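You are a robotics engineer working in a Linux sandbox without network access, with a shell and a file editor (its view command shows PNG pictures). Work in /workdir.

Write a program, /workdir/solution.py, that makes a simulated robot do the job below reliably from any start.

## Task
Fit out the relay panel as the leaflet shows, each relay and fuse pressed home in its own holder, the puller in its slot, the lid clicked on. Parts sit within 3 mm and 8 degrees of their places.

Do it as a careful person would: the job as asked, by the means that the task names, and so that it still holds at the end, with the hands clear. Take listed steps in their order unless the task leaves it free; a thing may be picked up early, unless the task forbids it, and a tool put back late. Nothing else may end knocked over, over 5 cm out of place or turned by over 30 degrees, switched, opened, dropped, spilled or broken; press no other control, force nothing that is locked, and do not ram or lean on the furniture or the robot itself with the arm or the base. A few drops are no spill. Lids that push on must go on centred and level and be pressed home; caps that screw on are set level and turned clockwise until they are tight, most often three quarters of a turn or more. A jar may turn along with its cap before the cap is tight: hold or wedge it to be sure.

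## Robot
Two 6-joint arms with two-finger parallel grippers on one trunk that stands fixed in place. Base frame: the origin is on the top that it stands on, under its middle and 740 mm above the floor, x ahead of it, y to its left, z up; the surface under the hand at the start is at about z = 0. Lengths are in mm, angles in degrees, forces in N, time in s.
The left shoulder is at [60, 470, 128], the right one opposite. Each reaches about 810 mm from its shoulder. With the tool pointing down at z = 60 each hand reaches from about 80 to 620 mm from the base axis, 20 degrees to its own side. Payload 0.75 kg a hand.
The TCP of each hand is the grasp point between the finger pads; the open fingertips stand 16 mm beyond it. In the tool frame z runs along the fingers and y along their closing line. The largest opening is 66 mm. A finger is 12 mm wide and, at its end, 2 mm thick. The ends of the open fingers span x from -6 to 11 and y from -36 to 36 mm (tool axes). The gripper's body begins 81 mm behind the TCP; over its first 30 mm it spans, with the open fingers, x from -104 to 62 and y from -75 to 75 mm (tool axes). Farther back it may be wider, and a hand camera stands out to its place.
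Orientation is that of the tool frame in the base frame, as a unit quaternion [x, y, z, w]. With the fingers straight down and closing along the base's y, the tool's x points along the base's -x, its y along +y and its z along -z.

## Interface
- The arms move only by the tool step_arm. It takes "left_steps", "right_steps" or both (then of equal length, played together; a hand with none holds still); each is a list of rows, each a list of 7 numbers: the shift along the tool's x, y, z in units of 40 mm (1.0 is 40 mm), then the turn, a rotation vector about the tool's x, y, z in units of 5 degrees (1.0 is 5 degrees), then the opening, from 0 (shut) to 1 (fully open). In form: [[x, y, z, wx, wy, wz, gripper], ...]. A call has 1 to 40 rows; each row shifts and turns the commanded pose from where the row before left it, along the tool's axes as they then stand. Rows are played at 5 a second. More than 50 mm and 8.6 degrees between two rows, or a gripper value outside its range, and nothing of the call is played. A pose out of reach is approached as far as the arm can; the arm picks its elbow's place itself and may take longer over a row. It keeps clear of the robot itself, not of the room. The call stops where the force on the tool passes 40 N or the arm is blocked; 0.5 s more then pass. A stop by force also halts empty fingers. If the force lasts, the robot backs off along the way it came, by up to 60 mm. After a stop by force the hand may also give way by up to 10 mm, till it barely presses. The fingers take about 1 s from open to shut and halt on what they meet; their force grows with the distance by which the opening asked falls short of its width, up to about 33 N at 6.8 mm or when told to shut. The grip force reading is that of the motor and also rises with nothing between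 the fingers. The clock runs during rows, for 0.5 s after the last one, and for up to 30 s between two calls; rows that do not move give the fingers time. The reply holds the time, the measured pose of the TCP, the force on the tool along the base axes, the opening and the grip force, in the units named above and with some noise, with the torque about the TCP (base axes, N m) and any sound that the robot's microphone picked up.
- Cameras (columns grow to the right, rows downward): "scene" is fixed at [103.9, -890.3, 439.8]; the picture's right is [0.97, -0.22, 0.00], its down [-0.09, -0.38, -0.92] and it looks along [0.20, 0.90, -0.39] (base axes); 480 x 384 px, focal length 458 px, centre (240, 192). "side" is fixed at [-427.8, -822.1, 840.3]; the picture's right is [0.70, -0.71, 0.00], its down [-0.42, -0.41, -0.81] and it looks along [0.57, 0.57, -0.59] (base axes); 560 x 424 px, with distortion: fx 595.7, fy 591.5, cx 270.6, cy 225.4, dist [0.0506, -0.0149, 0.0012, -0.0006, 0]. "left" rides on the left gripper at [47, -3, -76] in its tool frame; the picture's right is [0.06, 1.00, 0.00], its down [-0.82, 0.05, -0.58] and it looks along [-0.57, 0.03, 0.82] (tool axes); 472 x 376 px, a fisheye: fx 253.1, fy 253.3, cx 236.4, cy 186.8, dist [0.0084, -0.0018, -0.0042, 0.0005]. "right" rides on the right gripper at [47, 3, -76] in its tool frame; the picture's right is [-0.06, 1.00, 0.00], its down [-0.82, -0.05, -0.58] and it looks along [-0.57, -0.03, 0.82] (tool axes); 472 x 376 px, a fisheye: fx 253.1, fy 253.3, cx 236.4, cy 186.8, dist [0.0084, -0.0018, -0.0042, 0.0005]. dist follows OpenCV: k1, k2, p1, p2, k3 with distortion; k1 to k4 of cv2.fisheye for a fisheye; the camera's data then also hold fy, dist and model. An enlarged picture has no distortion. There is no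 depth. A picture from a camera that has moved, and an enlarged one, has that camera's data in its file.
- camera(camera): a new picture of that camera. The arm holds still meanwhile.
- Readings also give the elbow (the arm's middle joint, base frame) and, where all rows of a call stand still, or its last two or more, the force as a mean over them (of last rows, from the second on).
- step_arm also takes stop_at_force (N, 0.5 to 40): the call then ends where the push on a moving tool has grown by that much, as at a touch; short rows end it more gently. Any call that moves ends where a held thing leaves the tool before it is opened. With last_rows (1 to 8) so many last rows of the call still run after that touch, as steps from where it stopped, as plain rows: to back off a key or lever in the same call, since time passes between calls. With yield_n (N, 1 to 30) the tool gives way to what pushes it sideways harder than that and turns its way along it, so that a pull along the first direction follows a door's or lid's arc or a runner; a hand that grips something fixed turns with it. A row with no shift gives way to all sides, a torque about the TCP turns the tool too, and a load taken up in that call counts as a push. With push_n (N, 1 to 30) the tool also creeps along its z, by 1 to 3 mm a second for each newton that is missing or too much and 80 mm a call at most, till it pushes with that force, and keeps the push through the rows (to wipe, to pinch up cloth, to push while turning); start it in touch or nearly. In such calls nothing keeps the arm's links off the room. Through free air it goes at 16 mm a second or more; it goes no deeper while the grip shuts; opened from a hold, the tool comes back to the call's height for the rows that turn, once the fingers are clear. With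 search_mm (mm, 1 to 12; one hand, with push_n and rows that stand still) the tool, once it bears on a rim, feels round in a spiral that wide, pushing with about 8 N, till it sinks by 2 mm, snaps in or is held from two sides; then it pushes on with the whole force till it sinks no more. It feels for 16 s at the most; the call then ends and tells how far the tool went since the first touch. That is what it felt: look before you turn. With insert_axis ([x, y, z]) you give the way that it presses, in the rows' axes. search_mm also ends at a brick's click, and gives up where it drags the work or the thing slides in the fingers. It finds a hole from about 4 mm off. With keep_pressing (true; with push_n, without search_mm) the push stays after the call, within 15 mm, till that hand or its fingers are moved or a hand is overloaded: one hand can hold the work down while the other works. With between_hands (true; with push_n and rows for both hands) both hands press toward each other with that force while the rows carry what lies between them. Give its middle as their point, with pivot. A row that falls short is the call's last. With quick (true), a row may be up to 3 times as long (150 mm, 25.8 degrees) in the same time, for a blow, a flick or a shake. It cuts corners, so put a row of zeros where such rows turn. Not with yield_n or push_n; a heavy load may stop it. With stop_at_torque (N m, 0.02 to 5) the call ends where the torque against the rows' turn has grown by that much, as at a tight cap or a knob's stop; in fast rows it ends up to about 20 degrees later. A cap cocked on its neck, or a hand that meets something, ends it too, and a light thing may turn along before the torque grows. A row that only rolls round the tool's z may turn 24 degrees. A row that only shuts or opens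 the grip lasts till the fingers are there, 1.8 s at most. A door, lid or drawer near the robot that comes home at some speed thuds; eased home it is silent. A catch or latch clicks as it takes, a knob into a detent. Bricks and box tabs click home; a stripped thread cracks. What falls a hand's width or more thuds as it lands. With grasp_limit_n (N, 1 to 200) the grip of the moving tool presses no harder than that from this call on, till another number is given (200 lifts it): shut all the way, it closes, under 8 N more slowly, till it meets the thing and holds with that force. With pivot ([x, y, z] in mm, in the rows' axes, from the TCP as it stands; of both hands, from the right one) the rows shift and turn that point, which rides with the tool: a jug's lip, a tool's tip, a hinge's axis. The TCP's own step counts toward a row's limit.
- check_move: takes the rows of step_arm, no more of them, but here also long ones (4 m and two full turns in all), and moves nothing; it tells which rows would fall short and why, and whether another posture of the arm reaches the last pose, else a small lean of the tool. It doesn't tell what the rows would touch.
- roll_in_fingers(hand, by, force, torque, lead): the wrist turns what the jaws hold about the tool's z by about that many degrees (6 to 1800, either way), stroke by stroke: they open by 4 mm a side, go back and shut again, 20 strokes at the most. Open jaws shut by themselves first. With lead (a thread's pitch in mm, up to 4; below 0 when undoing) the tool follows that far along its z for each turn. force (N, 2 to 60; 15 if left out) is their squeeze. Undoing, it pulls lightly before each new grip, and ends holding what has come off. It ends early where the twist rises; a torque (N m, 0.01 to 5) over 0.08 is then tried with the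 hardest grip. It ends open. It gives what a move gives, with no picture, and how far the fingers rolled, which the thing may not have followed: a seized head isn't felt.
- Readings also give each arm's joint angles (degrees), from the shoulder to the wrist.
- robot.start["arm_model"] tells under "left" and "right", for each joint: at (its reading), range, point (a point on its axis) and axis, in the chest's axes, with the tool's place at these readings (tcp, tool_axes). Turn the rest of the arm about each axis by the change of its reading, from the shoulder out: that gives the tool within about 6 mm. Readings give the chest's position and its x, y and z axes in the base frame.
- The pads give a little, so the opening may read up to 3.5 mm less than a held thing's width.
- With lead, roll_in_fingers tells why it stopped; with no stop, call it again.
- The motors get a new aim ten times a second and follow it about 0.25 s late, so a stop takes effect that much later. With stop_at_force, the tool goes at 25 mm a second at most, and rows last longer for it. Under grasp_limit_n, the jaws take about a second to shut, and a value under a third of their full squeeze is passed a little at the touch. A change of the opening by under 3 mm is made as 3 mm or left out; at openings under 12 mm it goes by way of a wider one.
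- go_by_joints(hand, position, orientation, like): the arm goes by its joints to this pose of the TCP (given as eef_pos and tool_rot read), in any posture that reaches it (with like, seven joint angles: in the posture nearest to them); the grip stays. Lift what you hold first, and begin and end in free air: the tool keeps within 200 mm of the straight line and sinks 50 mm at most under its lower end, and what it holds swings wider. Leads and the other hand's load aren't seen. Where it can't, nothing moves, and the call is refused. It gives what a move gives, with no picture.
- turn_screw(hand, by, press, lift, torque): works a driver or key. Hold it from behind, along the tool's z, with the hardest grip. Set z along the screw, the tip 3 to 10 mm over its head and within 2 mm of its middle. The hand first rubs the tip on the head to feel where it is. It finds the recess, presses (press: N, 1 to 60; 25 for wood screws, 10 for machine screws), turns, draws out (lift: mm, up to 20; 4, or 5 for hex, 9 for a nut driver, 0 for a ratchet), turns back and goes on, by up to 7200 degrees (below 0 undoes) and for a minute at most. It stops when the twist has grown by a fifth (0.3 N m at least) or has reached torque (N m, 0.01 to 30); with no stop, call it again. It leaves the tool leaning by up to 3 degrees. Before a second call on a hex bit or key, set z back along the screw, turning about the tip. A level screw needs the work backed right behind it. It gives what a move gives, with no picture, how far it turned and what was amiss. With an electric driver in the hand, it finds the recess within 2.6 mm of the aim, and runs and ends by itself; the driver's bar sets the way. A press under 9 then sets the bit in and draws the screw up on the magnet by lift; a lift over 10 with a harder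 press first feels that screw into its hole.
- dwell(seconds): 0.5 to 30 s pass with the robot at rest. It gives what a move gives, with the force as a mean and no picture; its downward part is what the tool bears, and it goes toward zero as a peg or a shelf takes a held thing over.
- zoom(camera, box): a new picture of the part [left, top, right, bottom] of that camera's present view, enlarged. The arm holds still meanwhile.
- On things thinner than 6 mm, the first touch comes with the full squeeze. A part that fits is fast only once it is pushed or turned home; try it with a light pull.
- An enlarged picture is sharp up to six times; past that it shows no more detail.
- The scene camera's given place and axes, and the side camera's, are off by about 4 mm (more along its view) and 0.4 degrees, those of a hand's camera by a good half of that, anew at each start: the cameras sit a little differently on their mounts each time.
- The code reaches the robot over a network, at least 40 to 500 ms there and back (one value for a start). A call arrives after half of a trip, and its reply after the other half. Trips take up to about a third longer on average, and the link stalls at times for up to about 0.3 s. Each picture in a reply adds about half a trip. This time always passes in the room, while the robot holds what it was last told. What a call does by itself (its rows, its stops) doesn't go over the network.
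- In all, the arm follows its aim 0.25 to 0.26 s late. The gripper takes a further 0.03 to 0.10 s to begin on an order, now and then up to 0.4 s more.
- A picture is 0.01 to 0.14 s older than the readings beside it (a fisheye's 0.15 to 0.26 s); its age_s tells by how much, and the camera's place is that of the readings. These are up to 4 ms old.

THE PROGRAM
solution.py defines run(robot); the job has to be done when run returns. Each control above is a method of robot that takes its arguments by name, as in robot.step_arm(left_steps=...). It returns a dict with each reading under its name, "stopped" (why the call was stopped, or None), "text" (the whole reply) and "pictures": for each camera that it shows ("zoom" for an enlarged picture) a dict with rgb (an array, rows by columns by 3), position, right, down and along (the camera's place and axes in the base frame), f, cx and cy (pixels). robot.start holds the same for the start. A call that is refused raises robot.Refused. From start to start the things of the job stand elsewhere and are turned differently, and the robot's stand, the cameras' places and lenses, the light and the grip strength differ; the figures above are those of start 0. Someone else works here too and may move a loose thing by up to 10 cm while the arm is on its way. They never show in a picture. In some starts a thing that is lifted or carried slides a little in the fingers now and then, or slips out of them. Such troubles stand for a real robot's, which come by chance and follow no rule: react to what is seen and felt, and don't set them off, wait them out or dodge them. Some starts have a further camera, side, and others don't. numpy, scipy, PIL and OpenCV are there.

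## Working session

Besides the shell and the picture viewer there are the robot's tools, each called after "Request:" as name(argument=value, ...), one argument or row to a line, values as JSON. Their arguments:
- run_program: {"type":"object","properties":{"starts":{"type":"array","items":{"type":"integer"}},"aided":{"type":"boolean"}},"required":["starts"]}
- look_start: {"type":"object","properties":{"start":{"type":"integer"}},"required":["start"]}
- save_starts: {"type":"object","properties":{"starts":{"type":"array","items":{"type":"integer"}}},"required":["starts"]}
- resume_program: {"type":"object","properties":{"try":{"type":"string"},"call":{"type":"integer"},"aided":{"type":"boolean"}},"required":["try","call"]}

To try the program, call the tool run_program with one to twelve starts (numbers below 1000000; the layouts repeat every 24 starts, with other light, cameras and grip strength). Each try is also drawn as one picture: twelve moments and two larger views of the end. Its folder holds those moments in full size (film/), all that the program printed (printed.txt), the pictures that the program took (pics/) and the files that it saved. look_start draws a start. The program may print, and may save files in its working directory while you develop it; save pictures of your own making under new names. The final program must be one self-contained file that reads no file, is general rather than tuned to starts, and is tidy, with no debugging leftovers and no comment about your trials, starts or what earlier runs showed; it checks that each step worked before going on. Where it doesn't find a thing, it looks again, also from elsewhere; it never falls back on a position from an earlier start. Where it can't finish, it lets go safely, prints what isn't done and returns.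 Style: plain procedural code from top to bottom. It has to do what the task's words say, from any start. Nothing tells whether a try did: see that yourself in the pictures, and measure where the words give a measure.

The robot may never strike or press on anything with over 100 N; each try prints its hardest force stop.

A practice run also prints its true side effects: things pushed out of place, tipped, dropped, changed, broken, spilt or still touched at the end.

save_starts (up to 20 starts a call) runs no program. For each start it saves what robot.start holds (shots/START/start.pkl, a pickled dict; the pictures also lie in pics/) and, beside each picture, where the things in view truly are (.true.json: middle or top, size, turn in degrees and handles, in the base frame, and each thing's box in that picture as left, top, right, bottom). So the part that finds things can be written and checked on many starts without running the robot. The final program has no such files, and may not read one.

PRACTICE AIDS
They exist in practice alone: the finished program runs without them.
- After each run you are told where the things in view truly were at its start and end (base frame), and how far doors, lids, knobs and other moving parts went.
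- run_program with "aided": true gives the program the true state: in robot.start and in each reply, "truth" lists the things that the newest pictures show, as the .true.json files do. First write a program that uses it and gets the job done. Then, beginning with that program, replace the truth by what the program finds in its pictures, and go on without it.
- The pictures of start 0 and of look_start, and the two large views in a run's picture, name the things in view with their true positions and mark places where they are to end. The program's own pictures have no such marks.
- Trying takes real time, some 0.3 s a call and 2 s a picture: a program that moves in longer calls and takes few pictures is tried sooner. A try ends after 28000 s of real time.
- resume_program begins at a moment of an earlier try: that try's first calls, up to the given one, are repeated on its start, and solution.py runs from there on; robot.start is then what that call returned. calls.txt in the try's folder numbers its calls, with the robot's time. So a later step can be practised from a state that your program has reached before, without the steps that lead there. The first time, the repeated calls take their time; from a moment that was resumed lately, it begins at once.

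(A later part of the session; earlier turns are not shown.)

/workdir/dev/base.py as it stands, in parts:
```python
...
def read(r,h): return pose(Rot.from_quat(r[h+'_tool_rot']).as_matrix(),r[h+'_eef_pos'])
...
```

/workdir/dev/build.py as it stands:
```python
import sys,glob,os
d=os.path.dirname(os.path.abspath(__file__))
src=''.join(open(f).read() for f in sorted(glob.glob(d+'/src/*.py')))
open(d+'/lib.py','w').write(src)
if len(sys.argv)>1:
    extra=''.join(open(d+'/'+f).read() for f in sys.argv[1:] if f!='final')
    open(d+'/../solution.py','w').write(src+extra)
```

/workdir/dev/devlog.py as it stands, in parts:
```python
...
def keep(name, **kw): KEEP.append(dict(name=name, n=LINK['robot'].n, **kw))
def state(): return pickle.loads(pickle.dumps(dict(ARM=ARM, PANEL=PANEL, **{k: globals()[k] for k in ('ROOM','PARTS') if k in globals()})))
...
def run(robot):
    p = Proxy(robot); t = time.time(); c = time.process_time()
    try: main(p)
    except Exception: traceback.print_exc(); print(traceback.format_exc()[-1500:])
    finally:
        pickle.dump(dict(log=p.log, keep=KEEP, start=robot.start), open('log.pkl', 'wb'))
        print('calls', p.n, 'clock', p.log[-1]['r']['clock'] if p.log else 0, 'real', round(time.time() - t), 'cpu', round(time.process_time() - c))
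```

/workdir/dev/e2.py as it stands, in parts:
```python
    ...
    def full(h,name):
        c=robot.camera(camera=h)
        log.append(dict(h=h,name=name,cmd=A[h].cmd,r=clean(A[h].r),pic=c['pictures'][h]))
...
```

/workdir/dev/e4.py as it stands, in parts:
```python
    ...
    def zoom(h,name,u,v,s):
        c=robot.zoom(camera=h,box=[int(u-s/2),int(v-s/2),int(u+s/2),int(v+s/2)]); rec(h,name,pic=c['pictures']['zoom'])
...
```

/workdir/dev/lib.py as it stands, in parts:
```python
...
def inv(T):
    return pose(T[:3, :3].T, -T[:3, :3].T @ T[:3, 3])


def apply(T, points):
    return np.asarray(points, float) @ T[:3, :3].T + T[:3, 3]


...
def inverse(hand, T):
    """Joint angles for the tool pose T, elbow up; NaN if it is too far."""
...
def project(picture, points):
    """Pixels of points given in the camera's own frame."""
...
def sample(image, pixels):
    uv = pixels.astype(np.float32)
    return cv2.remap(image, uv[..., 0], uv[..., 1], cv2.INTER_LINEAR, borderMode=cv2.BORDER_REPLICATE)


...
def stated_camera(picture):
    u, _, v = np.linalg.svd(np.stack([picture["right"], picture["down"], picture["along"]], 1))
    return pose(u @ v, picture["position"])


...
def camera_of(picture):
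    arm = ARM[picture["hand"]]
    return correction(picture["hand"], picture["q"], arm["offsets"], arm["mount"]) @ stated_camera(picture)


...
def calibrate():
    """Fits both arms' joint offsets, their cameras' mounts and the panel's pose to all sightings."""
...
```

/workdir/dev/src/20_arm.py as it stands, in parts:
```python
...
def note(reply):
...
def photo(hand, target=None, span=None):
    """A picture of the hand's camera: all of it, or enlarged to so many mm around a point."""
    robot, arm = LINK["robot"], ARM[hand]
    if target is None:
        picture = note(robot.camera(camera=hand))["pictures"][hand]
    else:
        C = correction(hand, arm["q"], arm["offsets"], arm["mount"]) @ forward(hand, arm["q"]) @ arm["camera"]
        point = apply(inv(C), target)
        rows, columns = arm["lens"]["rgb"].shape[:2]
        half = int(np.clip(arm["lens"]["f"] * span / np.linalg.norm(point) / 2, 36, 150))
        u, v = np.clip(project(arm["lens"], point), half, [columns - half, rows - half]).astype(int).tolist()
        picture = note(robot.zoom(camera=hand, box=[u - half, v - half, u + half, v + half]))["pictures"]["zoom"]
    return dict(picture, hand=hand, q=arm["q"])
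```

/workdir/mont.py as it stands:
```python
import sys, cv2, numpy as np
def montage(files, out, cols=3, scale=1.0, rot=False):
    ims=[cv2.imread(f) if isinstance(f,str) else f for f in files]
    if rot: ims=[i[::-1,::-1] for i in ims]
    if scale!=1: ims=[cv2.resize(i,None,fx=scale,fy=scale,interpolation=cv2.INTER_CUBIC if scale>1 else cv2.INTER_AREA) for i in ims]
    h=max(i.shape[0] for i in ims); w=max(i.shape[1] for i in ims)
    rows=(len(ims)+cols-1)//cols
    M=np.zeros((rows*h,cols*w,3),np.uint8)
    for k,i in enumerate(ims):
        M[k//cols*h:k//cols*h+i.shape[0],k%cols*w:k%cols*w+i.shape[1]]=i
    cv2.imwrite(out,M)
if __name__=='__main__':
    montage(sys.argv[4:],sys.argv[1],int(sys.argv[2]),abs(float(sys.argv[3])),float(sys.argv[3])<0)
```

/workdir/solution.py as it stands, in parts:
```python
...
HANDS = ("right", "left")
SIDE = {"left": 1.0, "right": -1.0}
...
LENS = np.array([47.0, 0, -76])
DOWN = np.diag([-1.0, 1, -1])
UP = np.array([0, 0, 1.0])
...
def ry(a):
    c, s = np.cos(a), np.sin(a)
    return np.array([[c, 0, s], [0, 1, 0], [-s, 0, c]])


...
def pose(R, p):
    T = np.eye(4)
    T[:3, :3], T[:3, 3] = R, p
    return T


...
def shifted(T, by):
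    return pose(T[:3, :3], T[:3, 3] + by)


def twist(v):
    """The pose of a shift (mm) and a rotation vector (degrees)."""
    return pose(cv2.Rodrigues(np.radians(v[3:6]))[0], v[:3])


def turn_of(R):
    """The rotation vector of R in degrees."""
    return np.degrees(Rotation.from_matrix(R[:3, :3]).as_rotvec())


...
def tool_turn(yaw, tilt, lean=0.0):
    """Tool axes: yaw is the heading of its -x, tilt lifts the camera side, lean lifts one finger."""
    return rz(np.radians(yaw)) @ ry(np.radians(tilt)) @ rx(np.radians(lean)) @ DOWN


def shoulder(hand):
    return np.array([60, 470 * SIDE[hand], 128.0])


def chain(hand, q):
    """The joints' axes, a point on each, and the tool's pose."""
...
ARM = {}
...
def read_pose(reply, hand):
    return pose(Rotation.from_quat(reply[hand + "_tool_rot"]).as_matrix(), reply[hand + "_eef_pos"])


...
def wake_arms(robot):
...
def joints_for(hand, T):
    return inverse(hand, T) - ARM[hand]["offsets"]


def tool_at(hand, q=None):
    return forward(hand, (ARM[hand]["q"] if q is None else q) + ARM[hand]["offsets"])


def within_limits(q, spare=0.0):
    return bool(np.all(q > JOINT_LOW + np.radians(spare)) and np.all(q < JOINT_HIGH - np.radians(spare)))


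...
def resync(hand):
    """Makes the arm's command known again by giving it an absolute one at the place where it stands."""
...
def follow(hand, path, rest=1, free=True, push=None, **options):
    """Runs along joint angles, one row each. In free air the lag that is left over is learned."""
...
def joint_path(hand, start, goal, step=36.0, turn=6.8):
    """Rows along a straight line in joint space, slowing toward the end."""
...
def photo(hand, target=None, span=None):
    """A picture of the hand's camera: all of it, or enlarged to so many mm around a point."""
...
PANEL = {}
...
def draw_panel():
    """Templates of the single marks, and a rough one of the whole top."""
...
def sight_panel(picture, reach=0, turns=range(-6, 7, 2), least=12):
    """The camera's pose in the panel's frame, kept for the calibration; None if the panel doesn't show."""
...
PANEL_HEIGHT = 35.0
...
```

```bash
cd /workdir/dev; python3 - <<'E'
s=open('src/20_arm.py').read()
s=s.replace('note(robot.camera(camera=hand))["pictures"]','robot.camera(camera=hand)["pictures"]').replace('note(robot.zoom(camera=hand, box=[u - half, v - half, u + half, v + half]))','robot.zoom(camera=hand, box=[u - half, v - half, u + half, v + half])')
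s=s.replace('    return dict(picture, hand=hand','    arm["q"] = inverse(hand, stated_camera(picture) @ inv(arm["camera"]))\n    return dict(picture, hand=hand')
open('src/20_arm.py','w').write(s)
s=open('devlog.py').read()
s=s.replace("p.log[-1]['r']['clock'] if p.log else 0","max([0]+[l['r'].get('clock',0) for l in p.log])")
open('devlog.py','w').write(s)
E
python3 build.py devlog.py e5.py
```

```text
(no output)
```

Request:
run_program(
  starts=[0],
)

```text
start 0: the program ran to its end; ended at 122 s after 54 calls; force stops 0; side effects: none; picture: runs/011_start0/film.png
truly, at the start (base frame, mm): fuse puller middle [253.0, 169.0, 22.0], turned -90.0 degrees; black relay middle [113.0, -308.0, 14.0], turned 94.0 degrees; yellow relay middle [329.0, -166.0, 20.0], turned -77.0 degrees; grey relay middle [150.0, 24.0, 14.0], turned 129.0 degrees; small brown relay middle [443.0, -183.0, 8.0], turned -4.0 degrees; small blue relay middle [378.0, -448.0, 8.0], turned -29.0 degrees; large blue fuse middle [412.0, -346.0, 4.0], turned -99.0 degrees; large orange fuse middle [163.0, -374.0, 4.0], turned -78.0 degrees; large red fuse middle [375.0, -227.0, 4.0], turned 143.0 degrees; large green fuse middle [399.0, -100.0, 4.0], turned -52.0 degrees; small orange fuse middle [279.0, 383.0, 3.0], turned -108.0 degrees; small red fuse middle [122.0, 339.0, 3.0], turned -132.0 degrees; small blue fuse middle [420.0, 13.0, 3.0], turned 62.0 degrees; small yellow fuse middle [107.0, 131.0, 3.0], turned 59.0 degrees; small red fuse middle [172.0, -122.0, 3.0], turned -139.0 degrees; small green fuse middle [454.0, -97.0, 3.0], turned 70.0 degrees
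truly, at the end (base frame, mm): fuse puller middle [253.0, 169.0, 22.0], turned -90.0 degrees; black relay middle [113.0, -308.0, 14.0], turned 94.0 degrees; yellow relay middle [329.0, -166.0, 20.0], turned -77.0 degrees; grey relay middle [150.0, 24.0, 14.0], turned 129.0 degrees; small brown relay middle [443.0, -183.0, 8.0], turned -4.0 degrees; small blue relay middle [378.0, -448.0, 8.0], turned -29.0 degrees; large blue fuse middle [412.0, -346.0, 4.0], turned -99.0 degrees; large orange fuse middle [163.0, -374.0, 4.0], turned -78.0 degrees; large red fuse middle [375.0, -227.0, 4.0], turned 143.0 degrees; large green fuse middle [399.0, -100.0, 4.0], turned -52.0 degrees; small orange fuse middle [279.0, 383.0, 3.0], turned -108.0 degrees; small blue fuse middle [420.0, 13.0, 3.0], turned 62.0 degrees; small yellow fuse middle [107.0, 131.0, 3.0], turned 59.0 degrees; small red fuse middle [172.0, -122.0, 3.0], turned -139.0 degrees; small green fuse middle [454.0, -97.0, 3.0], turned 70.0 degrees; small white fuse middle [182.0, 158.0, 3.0], turned 8.0 degrees
/workdir/runs/011_start0 True
right [-1.08 -0.34  0.26 -0.22 -2.32  2.2 ] [ 1.85  0.96 -3.39 -0.06  0.33  0.01] [0.85 1.05 1.65 0.62 0.66 0.2 ] [311.09 -35.31  35.01] [ 0.    0.   -1.54]
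left [-0.9  -0.42  0.25  2.47 -1.58 -2.85] [ 1.12  0.94 -2.05 -0.18 -0.11  0.02] [0.97 0.9  1.94 0.65 0.6  0.37] [301.21 -30.48  35.01] [ 0.    0.   -0.11]
calls 54 clock 121.8 real 198 cpu 14
```

```bash
cd /workdir/dev; cat > dv.py <<'E'
import sys,pickle,glob; sys.path.insert(0,'/workdir'); sys.path.insert(0,'/workdir/dev')
import lib
from lib import *
from mont import montage
np.set_printoptions(precision=2,suppress=True,linewidth=200)
def load(run): return pickle.load(open(glob.glob(f'/workdir/runs/{run}*/log.pkl')[0],'rb'))
def restore(st):
    for k,v in st.items():
        g=getattr(lib,k); g.clear(); (g.update if isinstance(v,dict) else g.extend)(v)
def bgr(p,g=1): return np.ascontiguousarray((255*(p['rgb'][...,::-1]/255.)**g).astype(np.uint8))
def line(im,p,C,X,col,s=1):
    uv=(project(p,apply(inv(C),X))+.5)*s-.5
    cv2.polylines(im,[np.round(uv*16).astype(np.int32)],False,col,1,cv2.LINE_AA,4)
E
python3 - <<'E'
from dv import *
D=load('011'); restore([k for k in D['keep'] if k['name']=='state'][0]['st'])
e=calibrate(); print(e*[.4,.4,.4,.2,.2,.2])
ims=[]
for k in D['keep']:
    if k['name']=='grip':
        p=k['pic']; C=camera_of(p); im=bgr(p,.6); T=k['T']
        c=apply(inv(T),C[:3,3]); print(c,k['w'])
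        ax=0 if abs(c[1])>abs(c[0]) else 1
        # rectify on the tool's mid plane
        big=len(ims)%2==0; r=0.6 if big else 0.2
        U,V=np.meshgrid((np.arange(470)-235)*r,(np.arange(470)-430)*r+(16 if big else 16))
        G=np.zeros(U.shape+(3,)); G[...,ax]=U; G[...,2]=V
        im=sample(im,project(p,apply(inv(C)@T,G)))
        st=20 if big else 10
        for u in range(-140,141,st): cv2.line(im,(int(235+u/r),0),(int(235+u/r),8 if u else 470),(0,0,255),1)
        for v in range(-240,21,st): 
            y=int(430+(v-16)/r); cv2.line(im,(0,y),(8,y),(0,0,255),1); cv2.putText(im,str(v),(10,y+4),0,.35,(0,0,255))
        ims.append(im)
montage([ims[i] for i in (0,2,4,6,1,3,5,7)],'../pics/m.png',4,1)
E
```

```text
[[ 0.41 -0.12 -0.05  0.15  0.17  0.01]
 [-0.94  0.3   0.29 -0.12 -0.24 -0.08]
 [ 0.16 -0.73 -0.16 -0.03 -0.1  -0.05]
 [-0.27  0.06 -0.39 -0.16 -0.25  0.03]
 [ 0.2  -0.06 -0.22  0.04  0.12  0.02]
 [ 0.03  0.78  0.94 -0.15 -0.17 -0.08]
 [-0.25 -0.05 -0.32 -0.17 -0.14 -0.01]
 [ 0.01  0.3  -0.6  -0.09 -0.03 -0.08]
 [ 0.39 -0.12  1.68 -0.17 -0.14 -0.02]
 [ 0.08  0.43  0.23 -0.17  0.   -0.09]
 [-0.6  -0.47 -0.24  0.06 -0.13  0.15]
 [ 0.19  0.27 -0.04  0.04  0.    0.06]
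 [ 0.05  0.25 -0.74  0.15  0.01  0.08]
 [ 0.32 -0.36  0.32  0.09  0.02 -0.02]
 [ 0.14 -0.31  0.45  0.03  0.05  0.06]
 [-0.7  -0.1  -0.42  0.16 -0.17  0.06]
 [-0.19 -0.34 -0.75 -0.05 -0.21  0.09]
 [ 0.54  0.27  2.22  0.24 -0.18 -0.13]]
[   3.47 -306.92 -146.05] 66.1
[   3.47 -306.92 -146.05] 66.1
[   0.18 -309.1  -153.15] 19.3
[   0.18 -309.1  -153.15] 19.3
[ 308.84    5.32 -142.82] 19.3
[ 308.73    5.32 -142.83] 19.3
[ 310.      5.07 -154.22] 65.5
[ 310.      5.07 -154.22] 65.5
```

View /workdir/pics/m.png

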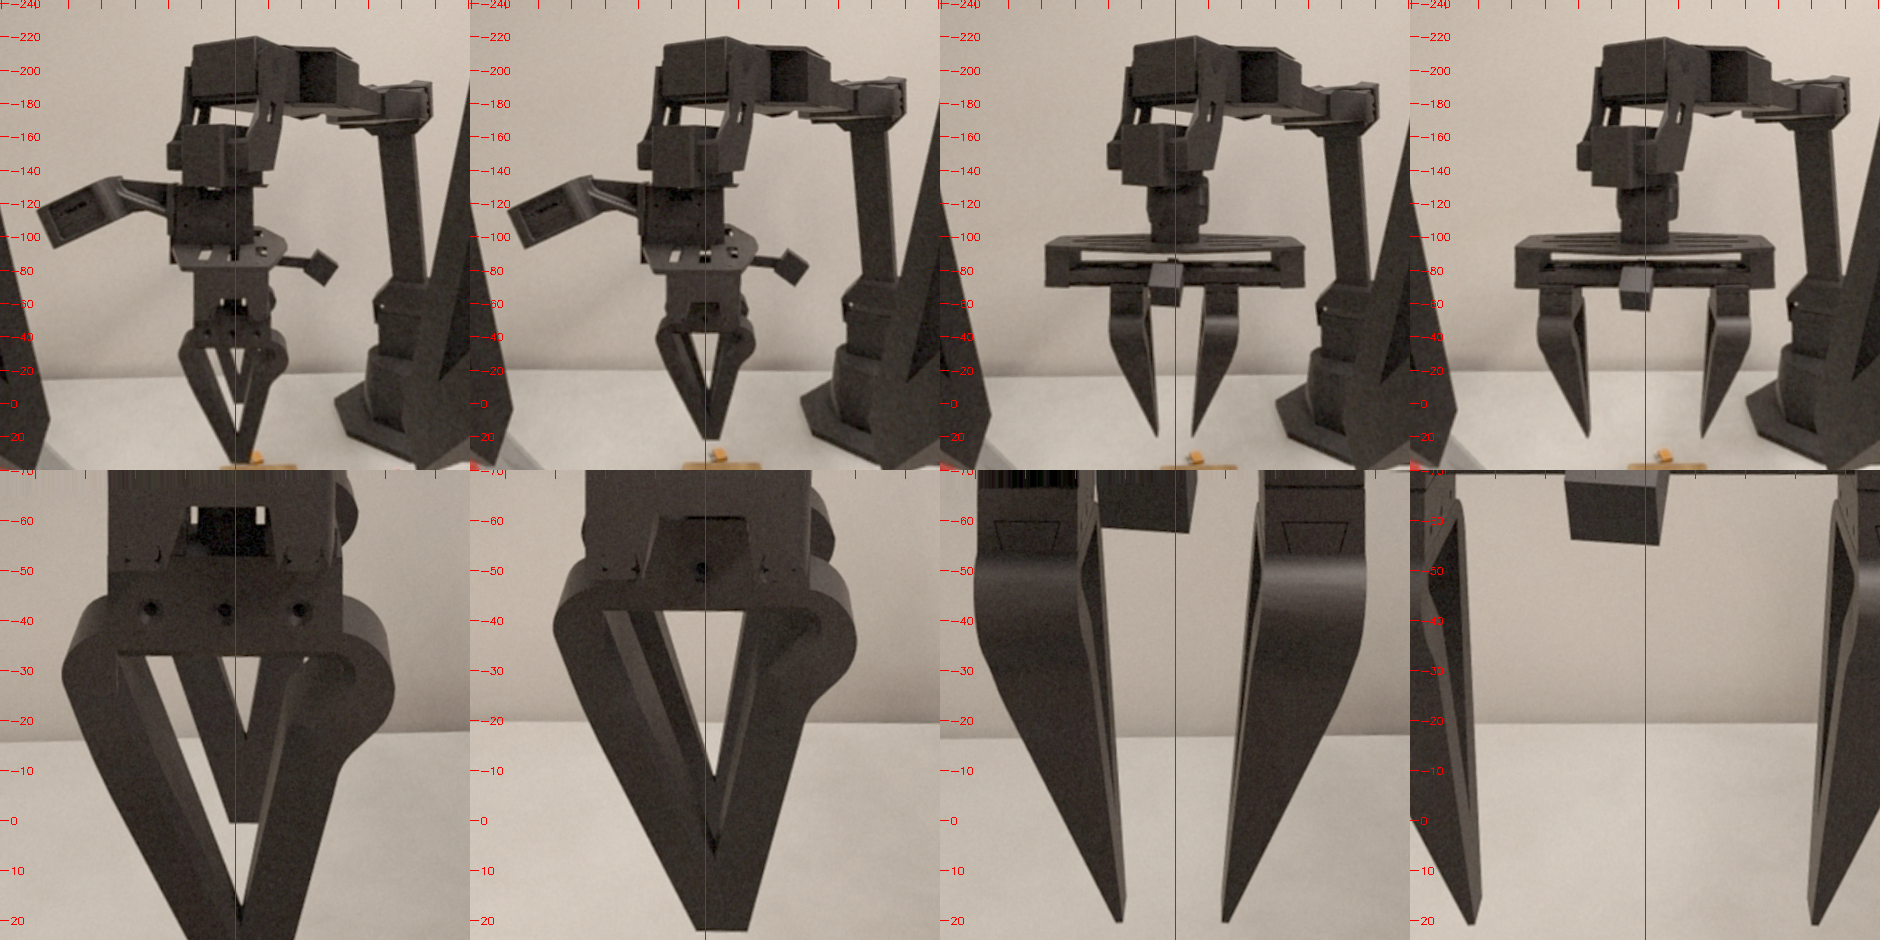

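```bash
cd /workdir/dev; cat > src/40_room.py <<'E'

# ---------------------------------------------------------------- keeping clear
# Everything on the table is a box: a pose and half sizes.

ROOM = {}
PARTS = []


def box(frame, low, high):
    low, high = np.array(low, float), np.array(high, float)
    return frame @ shifted(np.eye(4), (low + high) / 2), (high - low) / 2


def lattice(xs, ys, zs):
    return np.stack(np.meshgrid(xs, ys, zs, indexing="ij"), -1).reshape(-1, 3).astype(float)


def finger_section(z):
    """The finger's x range, and its inner and outer face counted from the pad, at a height along the tool."""
    back = 16 - z
    return (max(-1.8 - 0.38 * back, -27), 8.2 + 0.21 * back if back < 52 else 28), (0.05 * back, min(2 + 0.35 * back, 25))


def finger_points():
    points = []
    for z in (16, 13, 10, 6, 2, -3, -8, -14, -20, -28, -36, -44, -52, -62, -72):
        xs, ys = finger_section(z)
        points += [lattice(np.linspace(*xs, 4), ys, [z]), lattice(xs, [np.mean(ys)], [z])]
    return np.concatenate(points)


FINGER = finger_points()
PALM = np.concatenate([
    lattice([-27, 0, 27], np.linspace(-75, 75, 9), [-79, -100]),
    lattice([62], [-10, 10], [-82]), lattice([52], [-10, 10], [-70]), lattice([40], [-10, 10], [-79]),
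    lattice([-101], [-23, 0, 23], [-96]), lattice([-111], [-23, 0, 23], [-118]), lattice([-80], [-23, 0, 23], [-105, -130]),
    lattice([-60], [-23, 23], [-113]),
    [[45 * np.cos(a), 45 * np.sin(a), z] for a in np.arange(8) * np.pi / 4 for z in (-135, -175, -220)]])


def hand_points(opening):
    half = FINGER + [0, opening / 2, 0]
    return np.concatenate([half, half * [1, -1, 1], PALM])


def part_boxes(part):
    size = KINDS[part["kind"]]
    (w, t, body), (pw, pt, pins) = size["body"], size["pins"]
    return [box(part["pose"], (-w / 2, -t / 2, 0), (w / 2, t / 2, body)),
            box(part["pose"], (-pw / 2, -pt / 2, -pins), (pw / 2, pt / 2, 0))]


def obstacles(without=None):
    boxes = [b for group in ROOM.values() for b in group]
    for part in PARTS:
        if part is not without and part["pose"] is not None:
            boxes += part_boxes(part)
    frames = np.array([inv(frame) for frame, _ in boxes])
    return frames[:, :3, :3], frames[:, :3, 3], np.array([half for _, half in boxes])


def box_distance(local, half):
    out = np.abs(local) - half
    return np.linalg.norm(np.maximum(out, 0), axis=-1) + np.minimum(out.max(-1), 0)


def distances(points, boxes, within=60.0):
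    """Each point's distance to the nearest box, up to a limit."""
    R, t, half = boxes
    middle = (points.min(0) + points.max(0)) / 2
    near = box_distance(R @ middle + t, half) < np.linalg.norm(points.max(0) - middle) + within
    if not near.any():
        return np.full(len(points), within)
    local = points @ R[near].transpose(0, 2, 1) + t[near, None]
    return np.minimum(box_distance(local, half[near, None]).min(0), within)


def clearance(hand, q, boxes, points):
    """How near the tool's points and the forearm come to the boxes or the table."""
    _, roots, T = chain(hand, q + ARM[hand]["offsets"])
    tool = apply(T, points)
    forearm = np.linspace(roots[2], roots[3], 8)
    return min(distances(tool, boxes).min(), tool[:, 2].min(), distances(forearm, boxes, 110).min() - 50)


def way_to(hand, goal, boxes, points, margin):
    """Joint angles to pass through so that the hand keeps clear of everything; None if there is no such way."""
    start = ARM[hand]["q"]
    ends = [(q, tool_at(hand, q)[:3, 3], clearance(hand, q, boxes, points)) for q in (start, goal)]

    def is_clear(a, b):
        for q in joint_path(hand, a, b, 20, 5):
            here = tool_at(hand, q)[:3, 3]
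            needed = min([margin] + [room - 1 + 0.15 * np.linalg.norm(here - place) for _, place, room in ends])
            if clearance(hand, q, boxes, points) < needed:
                return False
        return True

    def raised(q, by):
        T = tool_at(hand, q)
        for inward in (0, 0.5, 1.5):
            toward = (shoulder(hand) - T[:3, 3]) * [1, 1, 0]
            above = joints_for(hand, shifted(T, by * (UP + inward * toward / np.linalg.norm(toward))))
            if within_limits(above):
                return above
        return q

    home = home_joints(hand)
    routes = [[goal]]
    for by in (40, 90, 160):
        first, last = raised(start, by), raised(goal, by)
        routes += [[first, goal], [last, goal], [first, last, goal]]
    routes += [[first, home, last, goal], [home, goal]]
    for route in routes:
        if all(is_clear(a, b) for a, b in zip([start] + route, route)):
            return route
    return None


def travel(hand, T, held=None, rest=1, margin=22.0):
    """Takes the hand through free air to a pose; tells whether it got there."""
    goal = joints_for(hand, T)
    if not within_limits(goal):
        return False
    other = HANDS[1 - HANDS.index(hand)]
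    if np.abs(ARM[other]["q"] - home_joints(other))[:3].max() > 0.1 and not np.allclose(goal, home_joints(hand)):
        go_home(other)
    points = hand_points(max(ARM[hand]["width"], 66 * ARM[hand]["grip"]))
    if held is not None:
        points = np.concatenate([points, apply(held["in_hand"], part_points(held["kind"]))])
    route = way_to(hand, goal, obstacles(held), points, margin)
    if route is None:
        return False
    path = [q for a, b in zip([ARM[hand]["q"]] + route, route) for q in joint_path(hand, a, b)]
    if follow(hand, path, rest):
        return True
    resync(hand)
    return False


def home_joints(hand):
    return joints_for(hand, pose(DOWN, [290, 450 * SIDE[hand], 250]))


def go_home(hand):
    return travel(hand, tool_at(hand, home_joints(hand)), rest=0)


def viewing(target, R, distance, aim=(-0.66, 0, 0.75)):
    """The tool pose that has the target so far before the camera, just beyond the fingertips."""
    return pose(R, np.asarray(target) - R @ (np.array(aim) * distance + LENS))


def go_to_view(hand, target, distance, unlike=(), slant=0.0):
    """Puts the camera over a point, as nearly upright (or at the given slant) as the arm and the room allow."""
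    boxes, points, choices = obstacles(), hand_points(66), []
    for yaw in range(0, 360, 20):
        for tilt in (-10, 5, 20, 32, 42, 55):
            for lean in (0, -20, 20):
                for far in (1.0, 1.4):
                    T = viewing(target, tool_turn(yaw, tilt, lean), distance * far)
                    q = joints_for(hand, T)
                    if within_limits(q, 2):
                        ray = (apply(T, LENS) - target) / (distance * far)
                        cost = abs(np.degrees(np.arccos(min(ray[2], 1))) - slant) + 50 * (far - 1)
                        cost += 0.25 * np.degrees(np.abs(q - ARM[hand]["q"])).max()
                        cost += sum(max(0, 80 - 200 * np.linalg.norm(ray - seen)) for seen in unlike)
                        choices.append((cost, len(choices), T, q, ray))
    for _, _, T, q, ray in sorted(choices)[:150]:
        if clearance(hand, q, boxes, points) > 24 and travel(hand, T, rest=2):
            return ray
    return None

E
cat > src/35_kinds.py <<'E'

# ---------------------------------------------------------------- the parts
# Part frame: origin under the middle of the body, z from the pins to the head, x along the blades' width.

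KINDS = {
    "cube": dict(body=(28, 28, 25), pins=(22, 18, 10)),
    "micro": dict(body=(23, 15.5, 25), pins=(17, 8, 10)),
    "maxi": dict(body=(29.2, 8.9, 21.6), pins=(24.5, 1, 12.7)),
    "mini": dict(body=(19.1, 5.1, 12.3), pins=(14.5, 1, 6.5)),
    "puller": dict(body=(12, 8, 36), pins=(12, 8, 0)),
}


def part_points(kind):
    (w, t, body), (pw, pt, pins) = KINDS[kind]["body"], KINDS[kind]["pins"]
    return np.concatenate([lattice([-w / 2, 0, w / 2], [-t / 2, t / 2], [0, body]),
                           lattice([-pw / 2, pw / 2], [-pt / 2, pt / 2], [-pins])])

E
cat > e6.py <<'E'
VIEWS=((90,20,260,30),(90,50,260,30),(90,35,180,-30),(135,30,210,30),(180,10,200,40),(20,35,190,50),(-10,10,230,50),(-90,-15,230,50),(-110,-30,280,30))
def main(robot):
    wake_arms(robot); draw_panel()
    PANEL['pose']=pose(np.eye(3),[295,-20,PANEL_HEIGHT])
    I=np.eye(4)
    ROOM['all']=[box(I,(-100,-700,0),(800,700,60))]
    ROOM['leaflet']=[box(pose(ry(np.radians(20)),[450,0,0]),(0,-430,-50),(250,170,310))]
    ROOM['pole']=[box(pose(ry(np.radians(-20)),[0,0,0]),(-30,-30,0),(30,30,600))]
    ROOM['bases']=[box(I,(-10,470*s-70,0),(130,470*s+70,170)) for s in (1,-1)]
    first=True; truth={}
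    def tr():
        for t in robot.last.get('truth',[]) or []:
            if isinstance(t,dict) and 'centre' in t: truth[(t['name'],round(t['centre'][0]/8),round(t['centre'][1]/8))]=t
        return robot.last.get('truth')
    for hand in HANDS:
        s=SIDE[hand]
        for yaw,tilt,d,dy in VIEWS:
            T=viewing(apply(PANEL['pose'],[0,dy*s,0]),tool_turn(s*yaw,tilt),d,(-0.57,0,0.82))
            if not travel(hand,T,rest=2,margin=15): print('skip',hand,yaw); continue
            p=photo(hand); t=tr()
            C=sight_panel(p,120,range(-18,19,3)) if first else sight_panel(p,40)
            keep('cal',pic=p,C=C,truth=t)
            if C is None: print('no panel',hand,yaw); continue
            if first:
                P=camera_of(p)@inv(C); PANEL['pose']=twist([P[0,3],P[1,3],PANEL_HEIGHT,0,0,turn_of(P)[2]]); first=False
            e=calibrate()
        for x,y in ((120,110),(130,300),(300,480),(330,270),(470,130),(540,380)):
            if go_to_view(hand,np.array([x,y*s,0.]),320) is None: print('no view',hand,x,y); continue
            p=photo(hand); keep('survey',pic=p,truth=tr())
    print(e.std(0),PANEL['pose'][:3,3],turn_of(PANEL['pose'])[2],len(truth))
    for hand in HANDS[::-1]:
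        S=[t for t in truth.values() if t['centre'][1]*SIDE[hand]>=0]
        S.sort(key=lambda t:np.arctan2(470-abs(t['centre'][1]),t['centre'][0]-60))
        for t in S:
            c=np.array(t['centre']); rays=[]
            for k in range(2):
                ray=go_to_view(hand,c,205,rays,25*k)
                if ray is None: print('no view',t['name'],c); break
                rays.append(ray); p=photo(hand,c+np.random.uniform(-5,5,3),90); keep('close',pic=p,t=t,truth=robot.last.get('truth'))
    keep('state',st=state())
    go_home('right')
E
python3 build.py devlog.py e6.py; cat > fake.py <<'E'
# a kinematic stand-in for the robot, to catch crashes before a real run
import sys,pickle,runpy,time; sys.path.insert(0,'/workdir')
import numpy as np
from scipy.spatial.transform import Rotation
import solution as S
class Fake:
    class Refused(Exception): pass
    def __init__(s,n=0):
        s.start=pickle.load(open(f'/workdir/shots/{n}/start.pkl','rb')); s.T={h:S.read_pose(s.start,h) for h in S.HANDS}; s.g={h:1 for h in S.HANDS}; s.t=0
        s.M={h:S.inv(s.T[h])@S.stated_camera(s.start['pictures'][h]) for h in S.HANDS}
    def reply(s):
        r=dict(stopped=None,text='',clock=s.t)
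        for h in S.HANDS: r.update({h+'_eef_pos':s.T[h][:3,3],h+'_tool_rot':Rotation.from_matrix(s.T[h][:3,:3]).as_quat(),h+'_grip_width':66*s.g[h],h+'_contact_force':[0,0,0]})
        return r
    def step_arm(s,**kw):
        for h in S.HANDS:
            for r in kw.get(h+'_steps',[]):
                assert np.linalg.norm(r[:3])*40<=50 and np.linalg.norm(r[3:6])*5<=8.6,r
                s.T[h]=s.T[h]@S.twist(np.r_[np.array(r[:3])*40,np.array(r[3:6])*5]); s.g[h]=r[6]; s.t+=.2
        s.t+=.7
        return s.reply()
    def camera(s,camera,box=None):
        C=s.T[camera]@s.M[camera]; p=dict(s.start['pictures'][camera],position=C[:3,3],right=C[:3,0],down=C[:3,1],along=C[:3,2])
        return dict(pictures={camera:p,'zoom':p},truth=[dict(name='a',centre=[300,200,3]),dict(name='b',centre=[460,-100,3]),dict(name='c',centre=[-8,105,3]),dict(name='c',centre=[120,-330,3]),dict(name='c',centre=[630,330,3])])
    zoom=camera
    def go_by_joints(s,hand,position,orientation,like=None):
        s.T[hand]=S.pose(Rotation.from_quat(orientation).as_matrix(),position); return s.reply()
if __name__=='__main__':
    S.sight_panel=lambda p,*a: (S.PANEL['sights'].append((p['hand'],p['q'],S.stated_camera(p),S.inv(S.PANEL['pose'])@S.stated_camera(p))),S.PANEL['sights'][-1][3])[1]
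    import os; os.chdir('/tmp'); S.run(Fake())
E
python3 fake.py
```

```text
[0. 0. 0. 0. 0. 0.] [295. -20.  35.] 0.0 5
calls 86 clock 176.19999999999874 real 3 cpu 3
```

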